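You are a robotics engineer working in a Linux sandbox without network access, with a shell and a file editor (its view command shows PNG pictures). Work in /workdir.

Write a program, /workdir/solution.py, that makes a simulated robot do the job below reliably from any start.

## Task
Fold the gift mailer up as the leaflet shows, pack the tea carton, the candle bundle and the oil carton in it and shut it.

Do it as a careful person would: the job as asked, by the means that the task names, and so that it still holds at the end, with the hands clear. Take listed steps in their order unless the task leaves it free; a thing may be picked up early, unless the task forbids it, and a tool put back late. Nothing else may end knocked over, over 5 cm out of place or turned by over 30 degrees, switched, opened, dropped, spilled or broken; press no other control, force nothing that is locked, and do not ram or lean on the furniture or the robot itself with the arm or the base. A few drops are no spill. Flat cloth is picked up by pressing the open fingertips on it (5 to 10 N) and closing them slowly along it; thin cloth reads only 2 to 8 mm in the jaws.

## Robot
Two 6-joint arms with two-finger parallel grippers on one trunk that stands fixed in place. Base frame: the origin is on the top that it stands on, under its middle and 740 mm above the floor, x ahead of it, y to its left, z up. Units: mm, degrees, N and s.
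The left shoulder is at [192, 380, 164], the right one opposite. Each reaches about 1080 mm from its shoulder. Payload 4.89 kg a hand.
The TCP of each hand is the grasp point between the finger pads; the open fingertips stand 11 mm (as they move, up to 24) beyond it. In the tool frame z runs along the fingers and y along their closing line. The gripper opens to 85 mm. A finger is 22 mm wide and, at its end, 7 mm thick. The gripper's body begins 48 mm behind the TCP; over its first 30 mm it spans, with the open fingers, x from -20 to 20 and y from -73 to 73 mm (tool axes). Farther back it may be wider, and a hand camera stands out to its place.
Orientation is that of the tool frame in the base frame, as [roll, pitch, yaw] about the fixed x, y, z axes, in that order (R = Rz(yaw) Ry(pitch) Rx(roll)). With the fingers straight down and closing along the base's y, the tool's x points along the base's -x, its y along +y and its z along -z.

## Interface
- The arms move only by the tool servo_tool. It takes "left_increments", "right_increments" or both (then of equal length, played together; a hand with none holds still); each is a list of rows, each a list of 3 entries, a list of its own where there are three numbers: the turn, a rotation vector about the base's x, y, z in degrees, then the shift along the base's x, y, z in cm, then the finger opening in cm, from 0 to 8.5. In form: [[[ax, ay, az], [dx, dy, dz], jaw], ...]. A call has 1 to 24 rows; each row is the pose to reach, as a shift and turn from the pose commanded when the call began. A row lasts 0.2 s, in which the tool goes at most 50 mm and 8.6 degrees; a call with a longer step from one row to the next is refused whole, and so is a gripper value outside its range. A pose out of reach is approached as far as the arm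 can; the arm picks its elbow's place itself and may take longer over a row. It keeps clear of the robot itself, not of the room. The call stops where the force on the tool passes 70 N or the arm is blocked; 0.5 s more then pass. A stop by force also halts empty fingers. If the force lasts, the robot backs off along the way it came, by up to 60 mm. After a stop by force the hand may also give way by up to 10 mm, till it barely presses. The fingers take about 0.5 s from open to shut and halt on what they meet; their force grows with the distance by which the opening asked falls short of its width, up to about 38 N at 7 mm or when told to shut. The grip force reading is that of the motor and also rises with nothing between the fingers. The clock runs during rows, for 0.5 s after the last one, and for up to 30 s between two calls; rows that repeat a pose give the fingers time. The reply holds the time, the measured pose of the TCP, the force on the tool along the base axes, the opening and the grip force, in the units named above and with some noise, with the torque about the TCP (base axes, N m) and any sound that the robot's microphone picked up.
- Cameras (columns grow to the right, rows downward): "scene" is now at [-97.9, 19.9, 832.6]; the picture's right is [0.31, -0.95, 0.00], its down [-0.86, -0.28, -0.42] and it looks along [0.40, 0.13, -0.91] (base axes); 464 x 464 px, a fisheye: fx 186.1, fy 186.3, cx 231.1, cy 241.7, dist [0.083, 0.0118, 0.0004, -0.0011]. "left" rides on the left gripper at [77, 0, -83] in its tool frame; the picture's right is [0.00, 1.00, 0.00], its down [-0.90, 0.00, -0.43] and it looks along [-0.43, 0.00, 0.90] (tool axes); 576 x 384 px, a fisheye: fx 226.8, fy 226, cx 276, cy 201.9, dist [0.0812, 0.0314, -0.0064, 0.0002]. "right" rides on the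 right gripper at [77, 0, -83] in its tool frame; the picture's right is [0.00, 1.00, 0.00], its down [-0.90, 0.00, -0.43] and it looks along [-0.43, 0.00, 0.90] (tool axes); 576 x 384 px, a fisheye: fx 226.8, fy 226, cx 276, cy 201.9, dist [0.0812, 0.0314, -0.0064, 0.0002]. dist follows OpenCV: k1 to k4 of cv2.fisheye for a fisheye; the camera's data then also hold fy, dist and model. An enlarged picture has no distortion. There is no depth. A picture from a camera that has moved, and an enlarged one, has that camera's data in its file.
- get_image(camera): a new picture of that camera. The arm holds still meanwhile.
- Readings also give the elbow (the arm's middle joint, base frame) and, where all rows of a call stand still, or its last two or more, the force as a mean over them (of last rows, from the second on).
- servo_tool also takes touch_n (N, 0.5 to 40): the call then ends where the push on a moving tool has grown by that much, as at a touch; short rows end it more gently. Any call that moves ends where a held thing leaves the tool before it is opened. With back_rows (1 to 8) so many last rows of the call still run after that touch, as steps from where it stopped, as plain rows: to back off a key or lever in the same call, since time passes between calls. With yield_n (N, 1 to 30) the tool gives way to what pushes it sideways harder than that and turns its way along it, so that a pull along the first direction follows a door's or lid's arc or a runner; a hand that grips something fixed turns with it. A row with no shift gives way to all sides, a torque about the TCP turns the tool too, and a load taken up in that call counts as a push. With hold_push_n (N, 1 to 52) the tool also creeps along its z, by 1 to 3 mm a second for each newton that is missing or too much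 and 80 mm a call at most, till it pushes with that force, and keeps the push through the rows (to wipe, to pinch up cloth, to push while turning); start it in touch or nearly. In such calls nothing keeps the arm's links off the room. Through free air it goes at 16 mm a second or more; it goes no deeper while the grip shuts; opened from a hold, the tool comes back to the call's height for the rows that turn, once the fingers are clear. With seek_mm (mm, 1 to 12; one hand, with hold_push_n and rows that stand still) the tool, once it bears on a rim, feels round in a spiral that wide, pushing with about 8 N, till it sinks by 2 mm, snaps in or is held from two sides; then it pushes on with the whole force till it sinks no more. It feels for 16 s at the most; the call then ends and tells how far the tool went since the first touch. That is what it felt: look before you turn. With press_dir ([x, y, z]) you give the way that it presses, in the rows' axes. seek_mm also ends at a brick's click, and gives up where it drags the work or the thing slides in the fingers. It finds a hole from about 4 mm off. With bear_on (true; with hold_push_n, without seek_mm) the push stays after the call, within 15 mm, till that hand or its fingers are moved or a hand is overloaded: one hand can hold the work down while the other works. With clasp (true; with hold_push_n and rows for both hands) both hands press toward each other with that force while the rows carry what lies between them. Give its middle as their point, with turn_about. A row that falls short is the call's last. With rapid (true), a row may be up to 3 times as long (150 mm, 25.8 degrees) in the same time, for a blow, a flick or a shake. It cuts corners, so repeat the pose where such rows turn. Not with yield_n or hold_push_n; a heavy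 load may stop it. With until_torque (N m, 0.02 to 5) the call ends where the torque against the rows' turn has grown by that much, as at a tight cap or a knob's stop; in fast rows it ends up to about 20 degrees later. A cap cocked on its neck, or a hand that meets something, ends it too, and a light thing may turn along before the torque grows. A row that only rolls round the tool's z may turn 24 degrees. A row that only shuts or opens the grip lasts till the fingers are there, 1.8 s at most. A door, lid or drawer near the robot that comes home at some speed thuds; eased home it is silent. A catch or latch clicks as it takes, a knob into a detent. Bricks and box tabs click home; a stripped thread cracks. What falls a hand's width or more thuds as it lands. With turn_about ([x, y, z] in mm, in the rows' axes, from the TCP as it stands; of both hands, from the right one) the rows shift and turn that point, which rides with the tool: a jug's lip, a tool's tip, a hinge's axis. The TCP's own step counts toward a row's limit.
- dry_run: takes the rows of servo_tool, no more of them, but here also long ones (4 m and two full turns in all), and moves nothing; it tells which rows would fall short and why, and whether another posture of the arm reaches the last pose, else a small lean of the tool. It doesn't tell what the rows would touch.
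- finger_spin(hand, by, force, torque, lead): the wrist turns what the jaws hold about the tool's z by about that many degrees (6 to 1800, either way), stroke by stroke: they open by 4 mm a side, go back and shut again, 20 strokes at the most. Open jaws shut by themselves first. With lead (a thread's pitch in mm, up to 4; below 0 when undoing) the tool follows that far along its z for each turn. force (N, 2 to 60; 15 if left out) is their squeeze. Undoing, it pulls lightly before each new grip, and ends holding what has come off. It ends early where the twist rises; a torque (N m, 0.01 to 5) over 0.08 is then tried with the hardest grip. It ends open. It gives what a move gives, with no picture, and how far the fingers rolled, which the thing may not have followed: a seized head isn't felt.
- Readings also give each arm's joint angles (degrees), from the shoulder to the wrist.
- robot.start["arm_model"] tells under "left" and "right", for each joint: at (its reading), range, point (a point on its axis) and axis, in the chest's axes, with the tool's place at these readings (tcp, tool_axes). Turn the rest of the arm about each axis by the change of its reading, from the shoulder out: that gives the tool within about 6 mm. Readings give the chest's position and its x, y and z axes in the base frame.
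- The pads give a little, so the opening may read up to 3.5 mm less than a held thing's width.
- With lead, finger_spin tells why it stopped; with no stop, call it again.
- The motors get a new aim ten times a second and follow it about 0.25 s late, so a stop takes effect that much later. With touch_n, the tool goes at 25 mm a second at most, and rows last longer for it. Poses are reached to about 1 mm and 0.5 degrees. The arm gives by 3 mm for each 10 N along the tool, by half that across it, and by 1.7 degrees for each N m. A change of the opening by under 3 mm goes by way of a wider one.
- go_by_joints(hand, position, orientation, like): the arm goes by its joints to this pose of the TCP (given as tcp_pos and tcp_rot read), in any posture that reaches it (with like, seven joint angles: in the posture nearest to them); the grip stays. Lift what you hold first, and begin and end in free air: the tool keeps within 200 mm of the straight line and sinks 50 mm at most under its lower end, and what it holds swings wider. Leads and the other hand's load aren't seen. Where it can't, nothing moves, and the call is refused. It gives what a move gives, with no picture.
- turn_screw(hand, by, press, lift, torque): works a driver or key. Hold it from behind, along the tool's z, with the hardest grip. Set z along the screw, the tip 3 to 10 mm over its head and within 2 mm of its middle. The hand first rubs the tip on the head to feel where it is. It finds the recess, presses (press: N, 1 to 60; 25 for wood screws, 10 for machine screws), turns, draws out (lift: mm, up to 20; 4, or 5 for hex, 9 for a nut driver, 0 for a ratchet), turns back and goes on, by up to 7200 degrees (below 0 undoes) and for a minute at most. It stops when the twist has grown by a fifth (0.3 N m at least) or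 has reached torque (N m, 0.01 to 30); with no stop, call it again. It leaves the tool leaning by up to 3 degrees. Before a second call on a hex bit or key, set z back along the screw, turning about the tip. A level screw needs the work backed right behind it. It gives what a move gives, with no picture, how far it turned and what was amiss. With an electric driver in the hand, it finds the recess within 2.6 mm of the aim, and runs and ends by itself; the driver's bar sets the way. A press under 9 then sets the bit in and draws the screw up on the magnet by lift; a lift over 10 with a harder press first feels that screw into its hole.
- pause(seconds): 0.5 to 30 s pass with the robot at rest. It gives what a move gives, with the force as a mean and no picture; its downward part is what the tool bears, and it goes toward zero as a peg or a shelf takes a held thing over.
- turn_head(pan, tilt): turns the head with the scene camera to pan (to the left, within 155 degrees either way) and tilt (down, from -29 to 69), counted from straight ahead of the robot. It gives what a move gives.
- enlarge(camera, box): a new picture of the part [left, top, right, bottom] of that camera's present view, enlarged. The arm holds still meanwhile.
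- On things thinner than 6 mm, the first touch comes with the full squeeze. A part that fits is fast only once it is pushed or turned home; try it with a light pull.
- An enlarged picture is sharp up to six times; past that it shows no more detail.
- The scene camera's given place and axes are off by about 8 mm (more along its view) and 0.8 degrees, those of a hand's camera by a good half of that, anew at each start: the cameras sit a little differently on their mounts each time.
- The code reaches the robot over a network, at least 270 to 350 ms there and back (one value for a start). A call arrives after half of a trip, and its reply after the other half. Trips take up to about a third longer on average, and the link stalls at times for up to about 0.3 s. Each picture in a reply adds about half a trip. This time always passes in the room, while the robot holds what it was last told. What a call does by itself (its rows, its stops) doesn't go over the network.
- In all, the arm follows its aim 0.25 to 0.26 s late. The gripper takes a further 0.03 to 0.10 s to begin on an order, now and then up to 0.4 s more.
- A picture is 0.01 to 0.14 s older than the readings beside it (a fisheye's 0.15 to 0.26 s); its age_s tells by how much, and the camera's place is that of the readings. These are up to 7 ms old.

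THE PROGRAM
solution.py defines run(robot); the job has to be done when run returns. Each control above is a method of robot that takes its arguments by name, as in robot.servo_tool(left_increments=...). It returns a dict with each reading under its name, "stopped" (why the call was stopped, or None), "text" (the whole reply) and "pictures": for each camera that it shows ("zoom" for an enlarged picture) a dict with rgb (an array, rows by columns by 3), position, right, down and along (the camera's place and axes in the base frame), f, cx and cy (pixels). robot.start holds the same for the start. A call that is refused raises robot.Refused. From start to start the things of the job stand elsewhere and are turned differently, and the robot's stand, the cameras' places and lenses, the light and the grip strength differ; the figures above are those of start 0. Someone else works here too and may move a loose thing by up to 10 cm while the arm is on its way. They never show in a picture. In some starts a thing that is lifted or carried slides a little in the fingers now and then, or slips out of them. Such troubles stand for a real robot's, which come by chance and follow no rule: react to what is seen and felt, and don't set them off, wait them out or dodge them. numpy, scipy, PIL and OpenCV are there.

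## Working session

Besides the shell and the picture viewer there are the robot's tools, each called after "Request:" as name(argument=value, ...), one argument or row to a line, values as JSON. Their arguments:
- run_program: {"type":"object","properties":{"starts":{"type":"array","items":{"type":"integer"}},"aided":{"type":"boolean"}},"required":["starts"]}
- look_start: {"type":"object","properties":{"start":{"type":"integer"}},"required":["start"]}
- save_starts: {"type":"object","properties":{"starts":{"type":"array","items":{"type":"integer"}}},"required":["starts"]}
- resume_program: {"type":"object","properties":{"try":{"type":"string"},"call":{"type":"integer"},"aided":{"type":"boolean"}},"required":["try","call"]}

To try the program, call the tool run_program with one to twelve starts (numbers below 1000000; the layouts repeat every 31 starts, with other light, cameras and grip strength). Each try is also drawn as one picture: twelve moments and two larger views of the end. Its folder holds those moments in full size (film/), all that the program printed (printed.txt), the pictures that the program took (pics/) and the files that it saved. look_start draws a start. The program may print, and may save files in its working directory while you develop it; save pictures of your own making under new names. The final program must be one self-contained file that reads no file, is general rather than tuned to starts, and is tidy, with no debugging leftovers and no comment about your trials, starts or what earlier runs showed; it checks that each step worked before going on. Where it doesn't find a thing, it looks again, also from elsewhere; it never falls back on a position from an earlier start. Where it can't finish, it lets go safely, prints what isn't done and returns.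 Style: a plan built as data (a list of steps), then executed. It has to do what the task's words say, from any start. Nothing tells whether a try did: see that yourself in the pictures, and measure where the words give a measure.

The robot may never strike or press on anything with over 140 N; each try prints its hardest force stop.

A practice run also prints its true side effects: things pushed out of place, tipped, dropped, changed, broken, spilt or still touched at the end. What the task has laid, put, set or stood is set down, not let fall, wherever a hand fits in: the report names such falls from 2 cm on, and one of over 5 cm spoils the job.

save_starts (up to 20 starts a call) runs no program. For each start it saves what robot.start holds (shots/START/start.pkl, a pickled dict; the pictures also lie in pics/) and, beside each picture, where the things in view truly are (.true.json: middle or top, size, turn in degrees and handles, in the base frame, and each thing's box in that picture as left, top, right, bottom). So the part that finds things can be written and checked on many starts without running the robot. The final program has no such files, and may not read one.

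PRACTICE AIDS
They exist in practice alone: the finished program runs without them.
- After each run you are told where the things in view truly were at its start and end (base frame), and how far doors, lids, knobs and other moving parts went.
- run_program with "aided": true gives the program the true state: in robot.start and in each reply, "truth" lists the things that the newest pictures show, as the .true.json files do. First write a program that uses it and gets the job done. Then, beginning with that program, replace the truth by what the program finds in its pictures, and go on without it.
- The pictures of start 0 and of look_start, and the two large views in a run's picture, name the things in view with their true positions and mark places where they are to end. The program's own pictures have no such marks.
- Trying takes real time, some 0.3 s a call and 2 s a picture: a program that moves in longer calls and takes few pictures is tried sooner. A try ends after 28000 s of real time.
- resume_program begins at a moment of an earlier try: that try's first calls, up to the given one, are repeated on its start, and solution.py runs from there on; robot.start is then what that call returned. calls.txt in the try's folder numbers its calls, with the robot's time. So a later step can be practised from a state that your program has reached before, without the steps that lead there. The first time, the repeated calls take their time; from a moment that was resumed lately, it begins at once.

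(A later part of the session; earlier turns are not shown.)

```bash
cd /workdir; cat dev/ops.py
```

```text
L,R='left','right'
class Abort(Exception): pass
def hold(g,h,B,p,cam,lean,to,F=40,via=(),then=None):
    Rh=aim(cam,lean,to); ph=vec(p[0],p[1],3+drop(Rh))
    keys=[B.key(ph+(0,0,120),Rh),B.key(ph+(0,0,22),Rh),B.key(ph+(0,0,4),Rh,0,12)]
    if then:
        Rh=aim(cam,*then[2:]); ph=vec(then[0],then[1],3+drop(Rh)); keys.append(B.key(ph+(0,0,4),Rh))
    g.go(h,*via,*keys)
    g.press(h,F,bear=True,n=4); g.log('hold',B)
    if abs(g.tip(h)[2]-ph[2])>4.5: raise Abort('hold')
def let_go(g,h,up=120):
    p,Rr,gap=g.here(h); g.go(h,(p+Z*20,Rr,gap,10),(p+Z*up,Rr,gap))
def crease(g,h,B,E,o,cam,Lf,top=48,F=9,via=()):
    """friction lift of the flat flap's edge E (box frame), o = outward heading, Lf = radius of the edge's path"""
    O=hdg(o); V=aim(cam); P=vec(E[0],E[1],0)+O*12
    g.go(h,*via,B.key(P+Z*110,V),B.key(P+Z*22,V),B.key(P+Z*5,V,0,12))
    g.go(h,B.key(P+Z*2.0,V,0,4))
    g.press(h,3,n=6); g.log('table',B)
    d=(B.inv(g.tip(h))-P)@O+5+F/2.6
    for i in range(5):
        g.press(h,3,n=max(2,int(d/2)),move=B.d(*-O)*d); g.log('edge',B)
        f=g.force(h)@B.d(*O)
        if f>F-2.5: break
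        d=min(4,(F-f)/2.2)
    c0=B.inv(g.here(h)[0])
    C=lambda t:c0+Z*Lf*sin(t)-O*Lf*(1-cos(t))
    g.go(h,*[B.key(C(t),V,0) for t in np.linspace(0,top,int(top/2.4)+1)[1:]],hold_push_n=F,press_dir=B.d(*(-O*cos(top/2)-Z*sin(top/2))).tolist()); g.log('lifted',B)
    g.go(h,B.key(C(top)+O*20+Z*8,V,0,8),B.key(c0+O*25+Z*35,V)); g.log('let go',B)
def on_panel(B,H,o,cam,t,r,a,step=12):
    O=hdg(o); n=-O*sin(t)+Z*cos(t); Ra=aim(cam,a,o)
    return B.key(edge(H+(O*cos(t)+Z*sin(t))*r-n*1.5,-O+Z*0.5 if t<=90 else n,Ra),Ra,0,step)
def at(B,o,cam,side,d,z,a,step=12,gap=0):
    """leading corner of the inner finger d outward along the heading o, z high, tool leaning outward by a"""
    O=hdg(o); Ra=aim(cam,a,o)
    return B.key(edge(O*d+hdg(o+90)*side+Z*z,-O+Z*0.5,Ra,gap),Ra,gap,step)
def front_wall(g,B):
    hold(g,L,B,(25,35),45,22,45,via=[((480,500,260),aim(180),0)])
    o=-90; cam=180; u=-25
    crease(g,R,B,(u,-128),o,cam,67)
    H=vec(u,-61.5,1.5)
    g.go(R,at(B,o,cam,u,140,30,40),at(B,o,cam,u,135,13,40),at(B,o,cam,u,116,13,40)); g.log('under',B)
    for t,r,a in ((35,54,40),(70,52,40),(90,50,35),(110,48,25),(130,48,15),(150,48,10)):
        g.go(R,on_panel(B,H,o,cam,t,r,a)); g.log(f'push{t}',B)
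    g.go(R,*[on_panel(B,H,o,cam,t,48,15) for t in (130,110,90,70)]); g.log('back',B)
    g.by(R,B.d(0,-20,60),2); g.log('off',B)
def pause(g,t): g.r=g.robot.pause(seconds=t); g.note(g.r)
def carry(g,h,B,G,cam=0,wall=80,turn=0):
    """pinch the front wall, slide the mailer from B to G"""
    V=aim(cam); v=-61.5-45*cos(wall); u=35*(1 if cam==0 else -1)
    g.go(h,B.key((u,v,130),V,45),B.key((u,v,90),V,45),B.key((u,v,36),V,45,25))
    g.go(h,B.key((u,-61.5,36),V,12,5),B.key((u,-61.5,36),V,0),B.key((u,-61.5,36),V,0),B.key((u,-61.5,36),V,0)); g.log('pinched',B)
    dy=(G.yaw-B.yaw+180-turn)%360-180+turn; n=max(1,int(abs(dy)/20))
    g.go(h,*[Frame(B.c+(G.c-B.c)*i/n,B.yaw+dy*i/n).key((u,-61.5,36),V,0,25) for i in range(1,n+1)],turn=6); g.log('carried',G)
    g.go(h,G.key((u,-63,36),V,12),G.key((u,v,36),V,45,4),G.key((u,v,40),V,45),G.key((u,v,130),V,45)); g.log('released',G)
def overfold(g,h,B,o,cam,side,lean,r,target,dwell=5):
    O=hdg(o); H=O*61.5+hdg(o+90)*side+Z*1.5; t=target
    g.go(h,*[on_panel(B,H,o,cam,a,r,lean) for a in (100,115,130)],*[on_panel(B,H,o,cam,a,r,lean,2.5) for a in (140,150,t+3)])
    want=on_panel(B,H,o,cam,target,r,lean)[0]; n=B.d(*(-O*sin(target)+Z*cos(target)))
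    for i in range(4):
        short=(want-g.tip(h))@n; g.log(f'over short {short:.1f}',B)
        if short<1 or np.linalg.norm(g.force(h))>35: break
        g.by(h,n*min(5,short*1.3),4)
    pause(g,dwell); g.log('dwell',B)
    g.go(h,*[on_panel(B,H,o,cam,a,r,lean) for a in (140,120,100,85)])
def back_wall(g,B):
    hold(g,L,B,(-35,-28),-90,18,180,then=(-35,-37,22,-135))
    o=90; cam=0; u=-20
    P=lambda t,r,a=45,st=25:at(B,o,cam,u,61.5+r*cos(t),1.5+r*sin(t),a,st)
    g.go(R,at(B,o,cam,u,345,120,45,45),at(B,o,cam,u,335,-30,45,30),at(B,o,cam,u,283,-30,45),*[P(t,222+t*0.15) for t in range(0,101,10)]); g.log('arc',B)
    g.go(R,*[P(t,237,45,40) for t in (90,75,60,45)],P(38,280,45,40),at(B,o,cam,u,280,20,50,40),*[at(B,o,cam,u,d,z,50,st) for d,z,st in ((170,20,40),(135,26,15),(110,38,15),(85,50,15),(63,54,15))]); g.log('in',B)
    overfold(g,R,B,o,cam,u,48,53,161)
    g.go(R,at(B,o,cam,u,120,35,50),at(B,o,cam,u,200,35,50,30),B.key((230,190,50),aim(cam,40,45),0),B.key((230,120,110),aim(cam,25,0),0)); g.log('off',B)
def ear(g,h,B,su,sv,top=156,dwell=5):
    """su: side of the box, sv: -1 front, +1 back"""
    o=90-90*su; H=vec(94*su,61.5*sv,0)
    def pose(t):
        f=np.clip((60-t)/100,0,1); return aim(o+25*f*su,28+17*f,o+25*f*su) if sv>0 else aim(o+su*(min(t,130)-90),11 if 10<t<80 else 15,o+su*(min(t,130)-90))
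    def K(t,z,off=0,r=45,st=12):
        d=vec(su*cos(t),-sv*sin(t),0); n=vec(-su*sin(t),-sv*cos(t),0); Ra=pose(t)
        p=edge(H+d*r-n*(1.5+off),n,Ra); p[2]=z+drop(Ra)
        return B.key(p,Ra,0,st)
    way=[K(0,70,0,100,45),K(-40,12,0,95,30),K(-42,8,12,80,20),K(-42,7,10,50)] if sv>0 else [K(-35,85,14,45,45),K(-35,7,12,45,30)]
    g.go(h,B.key((165*su,30 if sv>0 else 0,100),pose(90),0),*way); g.log('behind',B)
    g.go(h,*[K(t,z) for t,z in ((-30,7),(-15,7),(0,7),(15,9),(30,13),(50,17),(70,19))]); g.log('ear70',B)
    g.go(h,*[K(t,z) for t,z in ((90,19),(110,18),(130,17),(top,16))]); g.log('ear',B)
    pause(g,dwell); g.log('dwell',B)
    g.go(h,*[K(t,z) for t,z in ((140,12),(120,8),(100,6),(80,6))],B.key((135*su,15*sv,45),pose(90),0),B.key((160*su,25 if sv>0 else 0,100),pose(90),0)); g.log('off',B)
def square(g,h,B,su):
    o=90-90*su; u=40*su
    W=lambda d,z,st=30:at(B,90,o,-u,d,z,50,st)
    g.go(h,B.key((215*su,110,60),aim(o-45*su,45,o+45*su),0),B.key((170*su,170,35),aim(o,50,90-20*su),0),W(150,28),W(85,40),W(61,42,6)); g.log('BW pushed',B)
    g.go(h,W(85,40),W(150,28),B.key((170*su,170,35),aim(o,50,90-20*su),0),B.key((215*su,110,60),aim(o-45*su,45,o+45*su),0),B.key((200*su,0,130),aim(o-45*su,15,o),0))
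    F=lambda d,z,st=30:at(B,-90,o,60*su,d,z,10,st)
    g.go(h,F(90,130,45),F(90,52),F(61,52,6)); g.log('FW pushed',B)
    g.go(h,F(90,52),F(90,130),B.key((200*su,0,130),aim(o-45*su,15,o),0)); g.log('squared',B)
def side_up(g,h,B,su,first=False):
    o=90-90*su; cam=-90; O=hdg(o)
    crease(g,h,B,(238.3*su,0),o,cam,68,top=66)
    def Q(d,z,a,skew,st=20):
        Ra=aim(cam+skew*su,a,o+skew*su); return B.key(edge(O*d+Z*z,-O+Z*0.5,Ra),Ra,0,st)
    P=lambda t,r,a=40,st=20:Q(98.5+r*cos(t),1.5+r*sin(t),a,28*np.clip((90-t)/50,0,1),st)
    g.go(h,Q(250,40,40,28),Q(244,13,40,28,15),Q(216,13,40,28,12)); g.log('under',B)
    for ts in ((15,25,35,45),(55,65,75,85,95,105,112)):
        g.go(h,*[P(t,117+t*0.03) for t in ts]); g.log(f'arc{ts[-1]}',B)
    g.go(h,*[P(t,120,40,40) for t in (90,75,60,45)],Q(200,50,50,28,30)); g.log('out',B)
    if first: square(g,h,B,su)
    g.go(h,Q(200,50,50,28,40),Q(185,18,50,28,30))
    g.go(h,Q(150,22,50,28),Q(125,36,48,22,15),Q(110,48,42,10,15),Q(99,58,35,0,15)); g.log('wall up',B)
def side_roll(g,h,B,su):
    o=90-90*su; cam=-90; O=hdg(o)
    def S(f,r,a,out,st=8):
        d=lambda t:O*cos(t)+Z*sin(t)
        c=O*97+Z*69.5+d(min(165,f-15))*7+d(f)*r+d(f-90)*5.5
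        gap=min(75,max(0,(out-c@O)/cos(a)-3.5)); y=d(-a)
        return B.key(c+y*(gap/2+3.5),aim(cam,a,o),gap,st)
    g.go(h,at(B,o,cam,0,98,80,35,8),*[S(*k) for k in ((120,12,32,110),(135,12,30,112),(150,13,28,112),(165,15,27,110),(180,17,27,106),(195,20,27,103))]); g.log('roll195',B)
    g.go(h,*[S(*k) for k in ((210,26,24,102),(225,32,16,101),(240,40,8,101),(255,45,3,101))]); g.log('roll255',B)
    V=aim(cam,28,-90); c=O*95+Y*20+Z*26
    g.go(h,B.key(O*93+Z*26,aim(cam),15),B.key(c,V,14),B.key(c,V,8.5),B.key(c,V,8.5)); g.log('light',B)
    for F in (20,25,35,45):
        g.press(h,F,n=6); g.log(f'press{F}',B)
        if 'click' in g.r['text']: print(g.r['heard']); break
    p=g.here(h)[0]
    g.go(h,(p+Z*4,B.R@V,30),(p+Z*4,B.R@V,30),(p+Z*90,B.R@V,30)); g.log('open',B)
```

```bash
cd /workdir; cat dev/lidops.py dev/e3.py dev/startops.py dev/e4.py
```

```text
SK=15
def ray(a): return vec(0,cos(a),sin(a))
HINGE=vec(0,65,69.4)
def along(h,a):
    """tool whose wrist lies along ray(a), closing across it, camera outward"""
    return aim(0 if h==R else 180,90-a,90)
def tuck_key(B,h,lid,tuck,r,gap,st=25,flip=False):
    Ra=rot(ray(lid+tuck+90),SK*(1 if h==L else -1))@along(h,lid+tuck)
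    return B.key(HINGE+ray(lid)*119.5+ray(lid+tuck)*28-Ra[:,2]*(r-28),Ra,gap,st)
def pinch_tuck(g,h,B,lid,r=28):
    K=lambda *a:tuck_key(B,h,lid,0,*a)
    g.go(h,K(110,70,45),K(r,70),K(r,10),K(r,0),K(r,0),K(r,0)); g.log('tuck pinched',B)
def wing(g,h,B,su,lid,top=152,dwell=5):
    S,N,U=ray(lid),ray(lid+90),X*su; o=90-90*su
    Ra=aim(-90+20*su,40,o+20*su)
    def K(t,r=45,off=0,st=14):
        d=U*cos(t)+N*sin(t); n=-U*sin(t)+N*cos(t)
        return B.key(edge(HINGE+S*66+U*87+d*r-n*(1.5+off),n,Ra),Ra,0,st)
    g.go(h,B.key((220*su,60,170),Ra,0),K(0,110,25,30),K(0,42,22),*[K(t) for t in (0,20,40,60,80)]); g.log('wing80',B)
    g.go(h,*[K(t) for t in (100,120,135)],K(top,45,0,5)); g.log('wing',B)
    pause(g,dwell); g.log('dwell',B)
    g.go(h,*[K(t) for t in (135,115,95,75)],B.key((220*su,30,170),Ra,0)); g.log('off',B)
def hold_wall(g,h,B,su,F=15):
    o=90-90*su; Rh=aim(o,20,o); p=edge(vec(93*su,-10,71),-X*su,Rh); p[2]=71+drop(Rh)-3
    g.go(h,B.key(p+(60*su,0,70),Rh),B.key(p+Z*20,Rh),B.key(p+Z*4,Rh,0,10))
    g.press(h,F,bear=True,n=5); g.log('hold wall',B)
def fold_tuck(g,h,B,lid,r=28,top=125,dwell=5):
    K=lambda l,t,rr=r,gap=0:tuck_key(B,h,l,t,rr,gap)
    g.go(h,*[K(lid+(30-lid)*t/top,t) for t in np.linspace(0,top,9)[1:]]); g.log('tuck',B)
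    pause(g,dwell); g.log('dwell',B)
    g.go(h,*[K(30+(75-30)*f,top+(70-top)*f) for f in np.linspace(0,1,7)[1:]]); g.log('lid up',B)
    g.go(h,K(75,70,r,50),K(75,70,r,70),K(75,70,85,70)); g.log('released',B)
def cap(B,h,lid,tuck,back=0,st=12,a=36):
    C=HINGE+ray(lid)*119.5
    p1=C-ray(lid)*a-ray(lid+90)*1.5; p2=C+ray(lid+tuck)*a-ray(lid+tuck+90)*1.5
    w=lid+tuck/2-90
    return B.key((p1+p2)/2+ray(w)*back,along(h,w),np.linalg.norm(p1-p2),st)
def shut(g,h,B):
    def rear(lid,w,gap,s=83.5,st=12):
        p1=HINGE+ray(lid)*s-ray(lid+90)*1.5
        return B.key(p1+ray(w+90)*(gap/2+3.5*(w>lid-45)*0)+ray(w-90)*0,along(h,w),gap,st)
    g.go(h,B.key((30,20,290),along(h,100),0),B.key((0,200,260),along(h,70),0),rear(40,45,0,130,30),rear(45,45,0,95,30)); g.log('behind lid',B)
    g.go(h,*[rear(l,45+(l-45)*0.15,0,95) for l in (60,75,90,105,115)]); g.log('lid115',B)
    g.go(h,rear(122,58,0,88),rear(128,62,0)); g.log('lid128',B)
    g.go(h,rear(134,68,68)); g.log('lid134',B)
    g.go(h,*[cap(B,h,138,t) for t in (80,95,105,114)]); g.log('tucked',B)
    g.go(h,*[cap(B,h,l,112) for l in (145,150,155,160)]); g.log('lid160',B)
    g.go(h,rear(160,120,65),rear(160,100,65),rear(162,78,65),rear(170,78,65),rear(177,78,65)); g.log('lid177',B)
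    g.press(h,12,n=6); g.log('pressed',B)
    g.by(h,Z*60,4); g.log('up',B)
def run(robot):
    g=Rig(robot)
    try: job(g)
    except Abort as e: print('ABORT',e)
def job(g):
    g.pic('scene'); B=g.box(); lid=58
    for a,b,su in ((L,R,1),(R,L,-1)):
        g.go(a,B.key((-120*su,150,290),along(a,lid),70))
        pinch_tuck(g,a,B,lid)
        wing(g,b,B,su,lid)
        if a==L:
            g.go(a,tuck_key(B,a,lid,0,28,60),tuck_key(B,a,lid,0,110,60),B.key((-220*su,120,280),along(a,lid),0)); g.log('released',B)
    hold_wall(g,L,B,-1)
    fold_tuck(g,R,B,lid)
    shut(g,R,B)
    let_go(g,L); g.both([B.key((-260,20,200),aim(180))],[B.key((260,20,200),aim(0))])
    g.zoom('scene',[160,130,320,290]); g.log('end',B)
SIDE={L:1,R:-1}
def base(h): return vec(60,420*SIDE[h],0)
def other(h): return R if h==L else L
def wrap(a): return (a+180)%360-180
def park_key(h): return (vec(300,700*SIDE[h],330),aim(180),0)
def swing(g,h,p,Ra,gap=0,z=300):
    """keys that lead round the arm's own base at a safe height"""
    p0,R0,g0=g.here(h); p=np.asarray(p); n=max(1,int(np.linalg.norm((p-p0)[:2])/120+1))
    keys=[(vec(p0[0],p0[1],max(z,p0[2])),R0,g0)]
    t0,c0=split(h,p0,R0); t1,c1=split(h,p,Ra)
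    for i in range(1,n+1):
        f=i/n; q=(p0+(p-p0)*f-base(h))*(1,1,0)
        if i<n and np.linalg.norm(q)<330: q[0]=math.sqrt(330**2-q[1]**2)
        Ri=Rot.from_rotvec(t0+(t1-t0)*f,degrees=True).as_matrix()@aim(c0+(c1-c0)*f)
        keys.append((base(h)+q+Z*max(z,p[2]),Ri,gap))
    return keys+[(p,Ra,gap)]
def between(B,G,f): return Frame(B.c+(G.c-B.c)*f,B.yaw+wrap(G.yaw-B.yaw)*f)
def slide(g,B,G,xmax=350,F=20):
    best=None
    for h in HANDS:
        for P in ((0,0),(0,-55),(0,95),(0,190),(0,245),(100,0),(-100,0),(175,0),(-175,0)):
            pts=np.array([between(B,G,f)(P[0],P[1],0) for f in np.linspace(0,1,9)])
            d=np.linalg.norm(pts-base(h),axis=1)
            m=min(d.min()-270,750-d.max(),np.linalg.norm(pts-base(other(h)),axis=1).min()-290,np.linalg.norm(pts,axis=1).min()-165,max(xmax,pts[0,0]+10)-pts[:,0].max()+20,pts[:,0].min()+30)
            s=min(m,40)-np.hypot(P[0],P[1]-50)*0.05
            if best is None or s>best[0]: best=(s,m,h,P)
    s,m,h,P=best; turn=wrap(G.yaw-B.yaw); print('slide',h,P,round(m),round(turn))
    if np.linalg.norm(g.here(other(h))[0]-park_key(other(h))[0])>30: g.go(other(h),*swing(g,other(h),*park_key(other(h))))
    mid=between(B,G,0.5)(P[0],P[1],0)-base(h)
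    V=aim(math.degrees(math.atan2(mid[1],mid[0]))+180+18*SIDE[h]-turn/2-B.yaw); p=vec(P[0],P[1],3)
    g.go(h,*swing(g,h,B(p+Z*150),B.R@V,85),B.key(p+Z*22,V,85),B.key(p+Z*1,V,85,10))
    g.press(h,F,n=4); g.log('pressed',B); p[2]=g.here(h)[0][2]
    n=int(max(np.linalg.norm(G(p)-B(p))/22,abs(turn)/5,2))+1
    g.go(h,*[between(B,G,i/n).key(p,V,85) for i in range(1,n+1)],G.key(p,V,85),hold_push_n=F,press_dir=[0,0,-1]); g.log('slid',G)
    let_go(g,h,200)
    return h
def raise_front(g,B):
    g.both(swing(g,L,B(20,30,200),B.R@aim(90,20,60)),swing(g,R,B(0,-150,200),B.R@aim(180)))
    hold(g,L,B,(-10,40),90,24,75)
    k=np.clip((380-B.c[0])/90,0,1); o=-90; cam=180; u=35*k
    crease(g,R,B,(u,-128),o,cam,67,top=60)
    H=vec(u,-61.5,1.5)
    def Q(d,z,a,skew,st=20):
        Ra=aim(cam+skew*k,a,o+skew*k); return B.key(edge(vec(u,-d,z),Y+Z*0.5,Ra),Ra,0,st)
    P=lambda t,r,a,skew:Q(61.5+r*cos(t),1.5+r*sin(t),a,skew,12)
    g.go(R,Q(140,30,40,28),Q(135,13,40,28,12),Q(116,13,40,28,12)); g.log('under',B)
    g.go(R,P(35,54,40,28),P(55,53,40,25),P(75,52,35,15),P(90,50,25,0)); g.log('up',B)
    overfold(g,R,B,o,cam,u,12,48,152)
    g.by(R,B.d(0,-25,90),3); g.log('off',B)
def raise_back(g,B):
    let_go(g,L); g.go(L,B.key((35,250,150),aim(180)))
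    hold(g,R,B,(-35,-28),-90,18,180,then=(-35,-37,22,-135))
    k=np.clip((380-B.c[0])/90,0,1); o=90; cam=180; u=35*k
    crease(g,L,B,(u,311),o,cam,62,top=66)
    def Q(d,z,a,skew,st=20):
        Ra=aim(cam-skew*k,a,o-skew*k); return B.key(edge(vec(u,d,z),-Y+Z*0.5,Ra),Ra,0,st)
    P=lambda t,r,a=42,st=25:Q(61.5+r*cos(t),1.5+r*sin(t),a,25*np.clip((100-t)/60,0,1),st)
    g.go(L,Q(325,40,40,25),Q(318,12,40,25,15),Q(290,12,40,25,12)); g.log('under',B)
    g.go(L,*[P(t,228+t*0.08) for t in range(10,101,10)]); g.log('arc',B)
    g.go(L,*[P(t,237,42,40) for t in (90,75,60,45)],P(38,280,45,40),Q(280,20,50,25,40),*[Q(d,z,50,sk,st) for d,z,sk,st in ((170,20,25,40),(135,26,25,15),(110,38,20,15),(85,50,10,15),(63,54,0,15))]); g.log('in',B)
    overfold(g,L,B,o,cam,-u,48,53,161)
    g.go(L,Q(120,35,50,15),Q(200,35,50,25,30),Q(290,120,30,25,45),B.key((u,300,300),aim(180))); g.log('off',B)
def run(robot):
    g=Rig(robot)
    try: job(g)
    except Abort as e: print('ABORT',e)
def job(g):
    g.both(swing(g,L,*park_key(L),z=380),swing(g,R,*park_key(R),z=380))
    g.note(g.robot.turn_head(pan=0,tilt=65)); g.pic('scene')
    g.zoom('scene',[90,150,260,320]); g.zoom('scene',[204,150,374,320]); B=g.box()
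    if B.c[1]>0: way=[(280,0,None),(290,0,0)]; xmax=350
    else: way=[(50,215,None),(180,290,-45),(230,340,0),(385,320,0)]; xmax=560
    for x,y,yaw in way:
        for i in range(3):
            G=Frame((x,y),B.yaw if yaw is None else yaw)
            if np.linalg.norm(G.c-B.c)<25 and abs(wrap(G.yaw-B.yaw))<5: break
            if abs(wrap(G.yaw-B.yaw))>110 or (yaw==0 and B.yaw<-150): G=between(B,Frame((x,y),90),1)
            h=slide(g,B,G,xmax); g.pic('scene'); B=g.box()
    for h in (h,other(h)):
        g.go(other(h),*swing(g,other(h),*park_key(other(h))))
        d=base(h)-B.c; to=math.degrees(math.atan2(d[1],d[0])); lean=np.clip((np.linalg.norm(d)-520)/10,-10,25)
        for cam in (to-70,to+70):
            Ra=aim(cam,lean,to); g.go(h,*swing(g,h,B(0,40,0)-Ra[:,2]*270+hdg(cam)*70,Ra,85,230)); g.pic(h)
    g.go(h,*swing(g,h,*park_key(h)))
    g.zoom('scene',[160,150,300,290] if xmax==350 else [110,130,250,270]); B=g.box()
    raise_front(g,B); B=g.box()
    raise_back(g,B)
    let_go(g,R); g.go(R,B.key((30,-200,300),aim(180)))
    g.zoom('scene',[160,150,300,290] if xmax==350 else [110,130,250,270]); g.log('end',B)
```

```bash
cd /workdir; cat mock.py mk.sh p.sh dev/kin.py dev/cam.py dev/tops2.py dev/e5.py lay.py
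```

```text
import sys; sys.path.insert(0,'/workdir/dev'); sys.path.insert(0,'/workdir')
from kin import *
import solution
x,y,yaw=[float(a) for a in sys.argv[1:4]] if len(sys.argv)>3 else (300,-43,110)
q={'left':[-73.1,-9,109.5,100.6,90,-73.1],'right':[39.4,19.9,68.7,88.6,90,39.5]}
if 'park' in sys.argv:
    for h,s in (('left',1),('right',-1)):
        q[h]=Arm(h).ik(np.array([330,260*s,220.]),solution.aim(180),[0,0,130,130,90,0])[0]
if len(sys.argv)==2:
    import json; n=int(sys.argv[1]); st=pickle.load(open(f'/workdir/shots/{n}/start.pkl','rb'))
    q={h:np.array(st[h+'_joint angles'])[[0,1,3,4,5,6]] for h in q}
    t=[t for c in ('scene','left','right') for t in json.load(open(f'/workdir/shots/{n}/pics/000_{c}.true.json'))['things'] if t['name']=='gift mailer'][0]
    x,y,yaw=*t['centre'][:2],t['yaw']; Mock.flip=y<0
if 'flip' in sys.argv: Mock.flip=True
m=Mock(q,[dict(name='gift mailer',centre=[x,y,2],yaw=yaw,tilt=0)])
solution.run(m); print({h:np.round(m.q[h]).tolist() for h in m.q})
#!/bin/bash
cat "$@" > /workdir/solution.py; python3 -m py_compile /workdir/solution.py
#!/bin/bash
d=${1:-$(ls -d /workdir/runs/* | sort -t/ -k4 -n | tail -1)}
cat $d/printed.txt
import numpy as np, pickle
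from scipy.spatial.transform import Rotation as Rot
_st=pickle.load(open('/workdir/shots/0/start.pkl','rb'))
def _r(a,t):
    K=np.array([[0,-a[2],a[1]],[a[2],0,-a[0]],[-a[1],a[0],0]]); return np.eye(3)+np.sin(t)*K+(1-np.cos(t))*K@K
class Arm:
    def __init__(s,h):
        m=_st['arm_model'][h]; I=[0,1,3,4,5,6]
        s.at=np.array(m['at'])[I]; s.rng=np.array(m['range'])[I]; s.pt=np.array(m['point'])[I]+[0,0,164]
        s.ax=np.array(m['axis'])[I]; s.ax/=np.linalg.norm(s.ax,axis=1)[:,None]
        s.tcp=np.array(m['tcp'])+[0,0,164]; s.R0=np.array(m['tool_axes']).T
    def fk(s,q):
        R=np.eye(3); t=np.zeros(3); P=[];A=[]
        for i in range(6):
            P.append(R@s.pt[i]+t); A.append(R@s.ax[i])
            Ri=_r(s.ax[i],np.radians(q[i]-s.at[i])); t=t+R@(s.pt[i]-Ri@s.pt[i]); R=R@Ri
        return R@s.tcp+t,R@s.R0,np.array(P),np.array(A)
    def ik(s,p,R,q):
        q=np.array(q,float)
        for it in range(60):
            p1,R1,P,A=s.fk(q); e=np.r_[p-p1,300*Rot.from_matrix(R@R1.T).as_rotvec()]
            if np.linalg.norm(e)<0.05: break
            J=np.vstack([np.cross(A,p1-P).T,300*A.T])
            d=np.degrees(J.T@np.linalg.solve(J@J.T+25*np.eye(6),e)); q+=d*min(1,15/np.abs(d).max())
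        return q,np.linalg.norm(e)
    def caps(s,q):
        p,R,P,A=s.fk(q); z=R[:,2]
        w1=P[3]
        return {'sh':(P[0],P[1],62),'up':(P[1],P[2],55),'el':(P[2],P[2]+(P[3]-P[2])@A[2]*A[2],55),'fo':(P[2]+(P[3]-P[2])@A[2]*A[2],P[3],45),'w1':(P[3],P[4],45),'w2':(P[4],P[5],45),'w3':(P[5],p-z*110,42),'palm':(p-z*65-R[:,1]*50,p-z*65+R[:,1]*50,22),'cam':(p-z*83+R[:,0]*77,p-z*100+R[:,0]*40,22),'fin':(p-z*50,p+z*12,12)}
def segd(a,b,c,d):
    t=np.linspace(0,1,15)[:,None]; P=a+(b-a)*t; e=d-c
    f=np.clip((P-c)@e/max(e@e,1e-9),0,1)[:,None]; return np.linalg.norm(P-c-f*e,axis=1).min()
MAST=[(np.array([0,0,0.]),np.array([0,0,120.]),48),(np.array([0,0,120.]),np.array([-110,0,830.]),25)]
class Mock:
    """kinematics only"""
    class Refused(Exception): pass
    flip=False
    def __init__(s,q,truth,gap=(85,0),verbose=True):
        s.A={h:Arm(h) for h in('left','right')}; s.q={h:np.array(v,float) for h,v in q.items()}; s.g=dict(zip(('left','right'),gap)); s.t=0; s.truth=truth; s.n=0
        s.start=s.read()
    def read(s):
        r=dict(clock=round(s.t,1),stopped=None,text='',truth=s.truth,pictures={'zoom':None,'scene':None,'left':None,'right':None})
        for h in s.A:
            p,R,_,_=s.A[h].fk(s.q[h]); r[h+'_tcp_pos']=p; r[h+'_tcp_rot']=Rot.from_matrix(R).as_euler('xyz',degrees=True)
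            r[h+'_wrist_force']=np.zeros(3); r[h+'_torque']=np.zeros(3); r[h+'_finger_gap']=s.g[h]; r[h+'_gripper_force']=0; r[h+'_joint angles']=np.insert(s.q[h],2,0)
        return r
    def servo_tool(s,**k):
        rows={h:k[h+'_increments'] for h in s.A if h+'_increments' in k}; s.n+=1
        base={h:s.A[h].fk(s.q[h])[:2] for h in rows}; bad={}
        def note(k,v):
            if k not in bad or v<bad[k]: bad[k]=v
        for i in range(len(next(iter(rows.values())))):
            for h,rw in rows.items():
                a,d,g=rw[i]; q,e=s.A[h].ik(base[h][0]+10*np.array(d),Rot.from_rotvec(a,degrees=True).as_matrix()@base[h][1],s.q[h])
                if e>1: note(h+' unreachable',-e)
                if np.abs(q-s.q[h]).max()>25: note(h+' fast joint',-np.abs(q-s.q[h]).max())
                m=np.minimum(q-s.A[h].rng[:,0],s.A[h].rng[:,1]-q)
                if q[2]>154: note(h+' elbow',159-q[2])
                if m.min()<4: note(f'{h} joint{m.argmin()}',m.min())
                if min(abs(q[4]),180-abs(q[4]))<12: note(h+' wrist singular',abs(q[4]))
                s.q[h]=q; s.g[h]=g*10
            C={h:s.A[h].caps(s.q[h]) for h in s.A}
            for a,ca in C['left'].items():
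                for b,cb in C['right'].items():
                    d=segd(ca[0],ca[1],cb[0],cb[1])-ca[2]-cb[2]
                    if d<(15 if a in('palm','cam','fin','w3') and b in('palm','cam','fin','w3') else 40): note(f'L.{a}-R.{b}',d)
            for h in rows:
                for a,ca in C[h].items():
                    for mm in MAST:
                        d=segd(ca[0],ca[1],mm[0],mm[1])-ca[2]-mm[2]
                        if d<25: note(f'{h}.{a}-mast',d)
                    d=min(ca[0][2],ca[1][2])-ca[2]
                    if d<5 and a!='fin': note(f'{h}.{a}-table',d)
                    if s.flip:
                        P=ca[0]+(ca[1]-ca[0])*np.linspace(0,1,6)[:,None]
                        for y0,y1,x0 in ((-295,125,400),(-430,-15,425)):
                            t=np.clip(((P[:,0]-x0)*0.58+P[:,2]*0.81),0,326); Q=np.c_[x0+t*0.58,np.clip(P[:,1],y0,y1),t*0.81]
                            d=np.linalg.norm(P-Q,axis=1).min()-ca[2]
                            if d<20: note(f'{h}.{a}-leaflet',d)
                        if P[:,0].max()+ca[2]>700: note(f'{h}.{a}-frontwall',720-P[:,0].max()-ca[2])
                    elif min(ca[0][0],ca[1][0])-ca[2]<-260: note(f'{h}.{a}-wall',min(ca[0][0],ca[1][0])-ca[2])
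                    if a in('w2','w3','palm','cam','fin'):
                        for b in('sh','up'):
                            cb=C[h][b]; d=segd(ca[0],ca[1],cb[0],cb[1])-ca[2]-cb[2]
                            if d<20: note(f'{h}.{a}-own {b}',d)
            s.t+=0.2
        if 'hold_push_n' in k and len(rows)==1 and g>8:
            h=next(iter(rows)); p,R=s.A[h].fk(s.q[h])[:2]; p0,R0=base[h]; t=s.truth[0]; D=R@R0.T
            c=p+D@(np.array(t['centre'],float)-p0); s.truth=[dict(t,centre=[c[0],c[1],2],yaw=(t['yaw']+np.degrees(np.arctan2(D[1,0],D[0,0]))+180)%360-180)]
        s.t+=0.9
        if bad: print(f'   !! call {s.n}:',', '.join(f'{k} {v:.0f}' for k,v in bad.items()),{h:np.round(s.q[h]).tolist() for h in rows})
        return s.read()
    def get_image(s,**k): return s.read()
    def enlarge(s,**k): return s.read()
    def turn_head(s,**k): return s.read()
    def pause(s,**k): s.t+=k['seconds']; return s.read()
import numpy as np, cv2, json, pickle
from PIL import Image
def load(path):
    p={k:(np.array(v) if isinstance(v,list) else v) for k,v in json.load(open(path[:-4]+'.json')).items()}
    p['rgb']=np.array(Image.open(path).convert('RGB')); return p
def project(p,X):
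    d=np.asarray(X,float)-p['position']
    x,y,z=d@p['right'],d@p['down'],d@p['along']
    if p.get('model')=='fisheye':
        r=np.hypot(x,y)+1e-9; t=np.arctan2(r,z); k=p['dist']
        s=t*(1+k[0]*t**2+k[1]*t**4+k[2]*t**6+k[3]*t**8)/r
    else: s=1/np.maximum(z,1e-3)
    return np.stack([p['cx']+p['f']*x*s,p['cy']+p.get('fy',p['f'])*y*s],-1)
def topview(p,x0,x1,y0,y1,res=1.0,z=0.0,frame=None):
    """picture: up = +x, left = +y"""
    xs=np.arange(x1,x0,-res); ys=np.arange(y1,y0,-res)
    X,Y=np.meshgrid(xs,ys,indexing='ij')
    P=np.stack([X,Y,np.full_like(X,z)],-1)
    uv=project(p,P).astype(np.float32)
    return cv2.remap(p['rgb'],uv[...,0],uv[...,1],cv2.INTER_CUBIC)
def boxview(p,c,yaw,u0,u1,v0,v1,res=0.5,z=3.0):
    us=np.arange(u0,u1,res); vs=np.arange(v1,v0,-res)
    U,V=np.meshgrid(us,vs); a=np.radians(yaw)
    P=np.stack([c[0]+U*np.cos(a)-V*np.sin(a),c[1]+U*np.sin(a)+V*np.cos(a),np.full_like(U,z)],-1)
    uv=project(p,P).astype(np.float32)
    return cv2.remap(p['rgb'],uv[...,0],uv[...,1],cv2.INTER_CUBIC)
import sys; sys.path.insert(0,'/workdir/dev')
from cam import *
ims=[]
S=[int(a) for a in sys.argv[2:]]
for s in S:
    p=load(f'/workdir/shots/{s}/pics/000_scene.png')
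    im=topview(p,-300,700,-900,900,3.6) if s%31 in(6,22,24) else topview(p,-300,700,-700,1100,3.6)
    im=im.copy(); cv2.putText(im,str(s),(5,20),0,0.7,(255,0,0),2); ims.append(im)
while len(ims)%3: ims.append(ims[0]*0)
Image.fromarray(np.vstack([np.hstack(ims[i:i+3]) for i in range(0,len(ims),3)])).save(sys.argv[1])
def run(robot):
    g=Rig(robot)
    try: job(g)
    except Abort as e: print('ABORT',e)
def job(g):
    g.pic('scene'); B=g.box()
    for h in HANDS: let_go(g,h)
    g.go(R,*swing(g,R,*park_key(R)))
    h=L
    def pose(): t=g.T['gift mailer']; return vec(t['centre'][0],t['centre'][1],t['yaw'])
    for gap,F,lean,moves in ((0,25,0,'xyXY'),(0,40,0,'xyXYtT'),(0,8,15,'xyXY'),(0,25,15,'xyXY'),(0,10,-8,'yY'),(30,25,0,'xXtT'),(60,25,12,'xXtT')):
        B=g.box(); V=aim(180,lean,180); p=B(0,40,3+drop(V))
        g.go(h,(p+Z*40,V,gap),(p+Z*15,V,gap),(p+Z*1,V,gap,8)); g.press(h,F,n=8)
        for m in moves:
            a=pose(); p,V,_=g.here(h); slow=m.islower()
            d={'x':-X,'y':Y,'X':X,'Y':-Y}.get(m,0*X)*60; t={'t':30,'T':-30}.get(m,0); n=12 if slow else 8
            g.go(h,*[(p+d*i/n,rot(Z,t*i/n)@V,gap) for i in range(1,n+1)],hold_push_n=F,press_dir=[0,0,-1])
            print(gap,F,lean,m,pose()-a,g.force(h),g.tip(h).round(1))
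        let_go(g,h,40)
import json,pickle,glob,numpy as np
for s in list(range(32))+[37,62]:
    st=pickle.load(open(f'shots/{s}/start.pkl','rb'))
    th={}
    for c in('scene','left','right'):
        for t in json.load(open(f'shots/{s}/pics/000_{c}.true.json'))['things']: th[t['name']]=t
    o=f'{s:2d} '
    for n in ('gift mailer','oil carton'):
        if n in th: t=th[n]; o+=f"{n[:4]} {t['centre'][:2]} {t['yaw']} "
    print(o, 'L',st['left_tcp_pos'],'R',st['right_tcp_pos'],st['head pan, tilt'], [n for n in th if not n.startswith('gift mailer') and n not in('tea carton','oil carton','candle bundle','order board')])
```

View /workdir/start0/pics/000_scene.png

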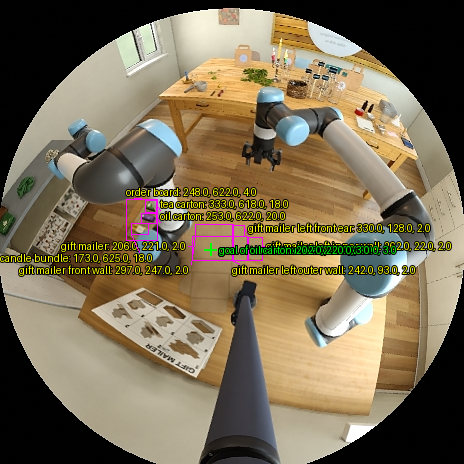

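```bash
cd /workdir; python3 lay.py; ls runs; ls runs/047* runs/044*
```

```text
 0 gift [206.0, 221.0] 106.0 oil  [253.0, 622.0] -91.0  L [310.0, 782.2, 269.8] R [466.8, 87.8, 330.9] [17.8, 64.9] []
 1 gift [315.0, 292.0] 89.0 oil  [91.0, 677.0] -86.0  L [276.9, 758.0, 258.3] R [388.3, 18.4, 329.6] [45.9, 52.6] []
 2 gift [248.0, 364.0] 109.0 oil  [233.0, 740.0] 77.0  L [350.6, 894.6, 321.5] R [386.0, 42.7, 313.6] [33.7, 48.3] []
 3 gift [272.0, 383.0] 94.0 oil  [188.0, 733.0] 100.0  L [350.2, 897.5, 315.1] R [474.6, 4.3, 332.3] [84.9, 55.7] []
 4 gift [305.0, 256.0] 99.0 oil  [242.0, 677.0] -87.0  L [559.9, 577.6, 234.0] R [653.4, -282.1, 234.1] [39.7, 50.3] []
 5 gift [247.0, 394.0] 96.0 oil  [240.0, 724.0] 86.0  L [207.6, 920.0, 298.0] R [473.9, 29.3, 244.9] [49.6, 64.9] []
 6 gift [107.0, -189.0] -85.0 oil  [309.0, -548.0] -166.0  L [469.3, -70.9, 269.9] R [361.5, -510.1, 256.6] [-28.2, 68.8] ['mailer leaflet']
 7 gift [329.0, 342.0] 80.0 oil  [257.0, 763.0] -86.0  L [362.7, 481.1, 315.8] R [469.3, 69.3, 261.6] [45.4, 34.2] []
 8 gift [266.0, 335.0] 73.0 oil  [114.0, 735.0] 73.0  L [146.1, 789.8, 314.0] R [473.6, 32.8, 314.2] [83.5, 68.8] []
 9 gift [332.0, 233.0] 114.0 oil  [314.0, 652.0] 79.0  L [207.8, 916.7, 322.0] R [474.7, 10.7, 272.4] [72.9, 59.2] []
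10 gift [245.0, 303.0] 57.0 oil  [279.0, 687.0] -99.0  L [350.4, 896.7, 251.4] R [474.4, 21.7, 246.2] [67.4, 40.9] []
11 gift [256.0, 377.0] 68.0 oil  [148.0, 759.0] -87.0  L [163.4, 803.6, 254.7] R [473.4, 32.7, 263.5] [59.5, 44.8] []
12 gift [326.0, 399.0] 77.0 oil  [243.0, 729.0] -90.0  L [351.1, 887.1, 287.5] R [474.2, 19.4, 310.5] [36.2, 55.7] []
13 gift [272.0, 354.0] 108.0 oil  [208.0, 701.0] 84.0  L [350.2, 896.9, 312.5] R [468.9, 72.7, 234.3] [83.9, 64.5] []
14 gift [270.0, 313.0] 80.0 oil  [155.0, 688.0] -97.0  L [301.1, 774.3, 267.2] R [560.9, 0.0, 244.7] [50.2, 39.2] []
15 gift [310.0, 286.0] 100.0 oil  [64.0, 647.0] 86.0  L [314.8, 787.3, 236.0] R [383.9, 60.4, 318.6] [84.0, 56.2] []
16 gift [251.0, 420.0] 160.0 oil  [109.0, 686.0] -99.0  L [307.7, 780.3, 274.5] R [468.4, 76.4, 261.0] [66.2, 50.4] []
17 gift [300.0, 289.0] 76.0 oil  [138.0, 666.0] -152.0  L [289.8, 765.8, 245.2] R [474.3, 19.2, 307.3] [62.5, 54.2] []
18 gift [258.0, 344.0] 67.0 oil  [136.0, 695.0] 58.0  L [304.9, 776.9, 304.6] R [384.8, 53.0, 303.5] [63.7, 47.6] []
19 gift [234.0, 363.0] 120.0 oil  [246.0, 742.0] 93.0  L [351.1, 887.7, 323.1] R [474.7, 4.7, 283.9] [76.0, 68.8] []
20 gift [348.0, 237.0] 106.0 oil  [209.0, 641.0] 79.0  L [298.3, 772.4, 263.4] R [466.0, 89.7, 272.5] [28.0, 53.1] []
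21 gift [288.0, 266.0] 63.0 oil  [151.0, 686.0] 69.0  L [155.0, 796.6, 330.7] R [474.4, 17.4, 252.0] [51.2, 56.9] []
22 gift [36.0, -175.0] -80.0 oil  [338.0, -442.0] -87.0  L [471.5, -55.5, 283.2] R [141.4, -787.3, 305.8] [-12.4, 66.1] ['mailer leaflet']
23 gift [294.0, 341.0] 76.0 oil  [274.0, 757.0] -85.0  L [351.0, 889.7, 342.6] R [387.7, 23.3, 337.1] [55.6, 52.6] []
24 gift [54.0, -183.0] -101.0 oil  [311.0, -556.0] 86.0  L [383.9, -60.7, 312.3] R [207.7, -915.3, 281.6] [-73.4, 64.8] ['mailer leaflet']
25 gift [260.0, 238.0] 118.0 oil  [180.0, 714.0] -85.0  L [504.8, 616.8, 277.9] R [466.2, 88.4, 270.8] [47.8, 63.8] []
26 gift [266.0, 351.0] 59.0 oil  [240.0, 725.0] 93.0  L [351.1, 890.2, 340.1] R [383.2, 64.6, 334.5] [19.8, 39.2] []
27 gift [200.0, 227.0] 113.0 oil  [203.0, 605.0] 87.0  L [206.7, 924.8, 246.5] R [473.2, 34.1, 310.3] [53.0, 52.1] []
28 gift [290.0, 260.0] 70.0 oil  [293.0, 662.0] 77.0  L [205.8, 930.2, 331.5] R [467.5, 81.6, 262.1] [23.0, 47.1] []
29 gift [198.0, 299.0] -175.0 oil  [280.0, 635.0] 75.0  L [310.6, 782.6, 298.3] R [385.8, 46.7, 315.9] [56.8, 53.4] []
30 gift [339.0, 263.0] 37.0 oil  [151.0, 711.0] -76.0  L [319.5, 792.5, 272.4] R [384.4, 56.2, 286.4] [43.6, 48.6] []
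31 gift [206.0, 221.0] 106.0 oil  [253.0, 622.0] -91.0  L [314.7, 787.2, 310.3] R [388.1, 22.0, 337.2] [52.5, 54.7] []
37 gift [107.0, -189.0] -85.0 oil  [309.0, -548.0] -166.0  L [470.2, -64.1, 252.8] R [207.6, -921.7, 319.6] [-85.0, 62.4] ['mailer leaflet']
62 gift [206.0, 221.0] 106.0 oil  [253.0, 622.0] -91.0  L [313.5, 785.7, 304.6] R [471.3, 57.0, 279.3] [42.7, 48.8] []
002_start1
004_start0
005_start6
006_start6
007_start0
008_start0
009_start0
010_start0
011_start0
012_start0
013_start0
014_start0
015_start0
016_start0
017_start0
018_start0
019_start0
020_start0
021_start0
022_start0
023_start0
024_start0
025_start0
026_start0
027_start0
028_start0
029_start0
030_start0
031_start0
032_start0
033_start0
034_start0
035_start0
036_start0
037_start0
038_start0
039_start0
040_start0
041_start0
042_start0
043_start0
044_start0
045_start0
045_start16
045_start22
045_start29
046_start0
047_start0
runs/044_start0:
calls.txt
film
film.png
pics
printed.txt
solution.py

runs/047_start0:
calls.txt
film
film.png
pics
printed.txt
solution.py
```

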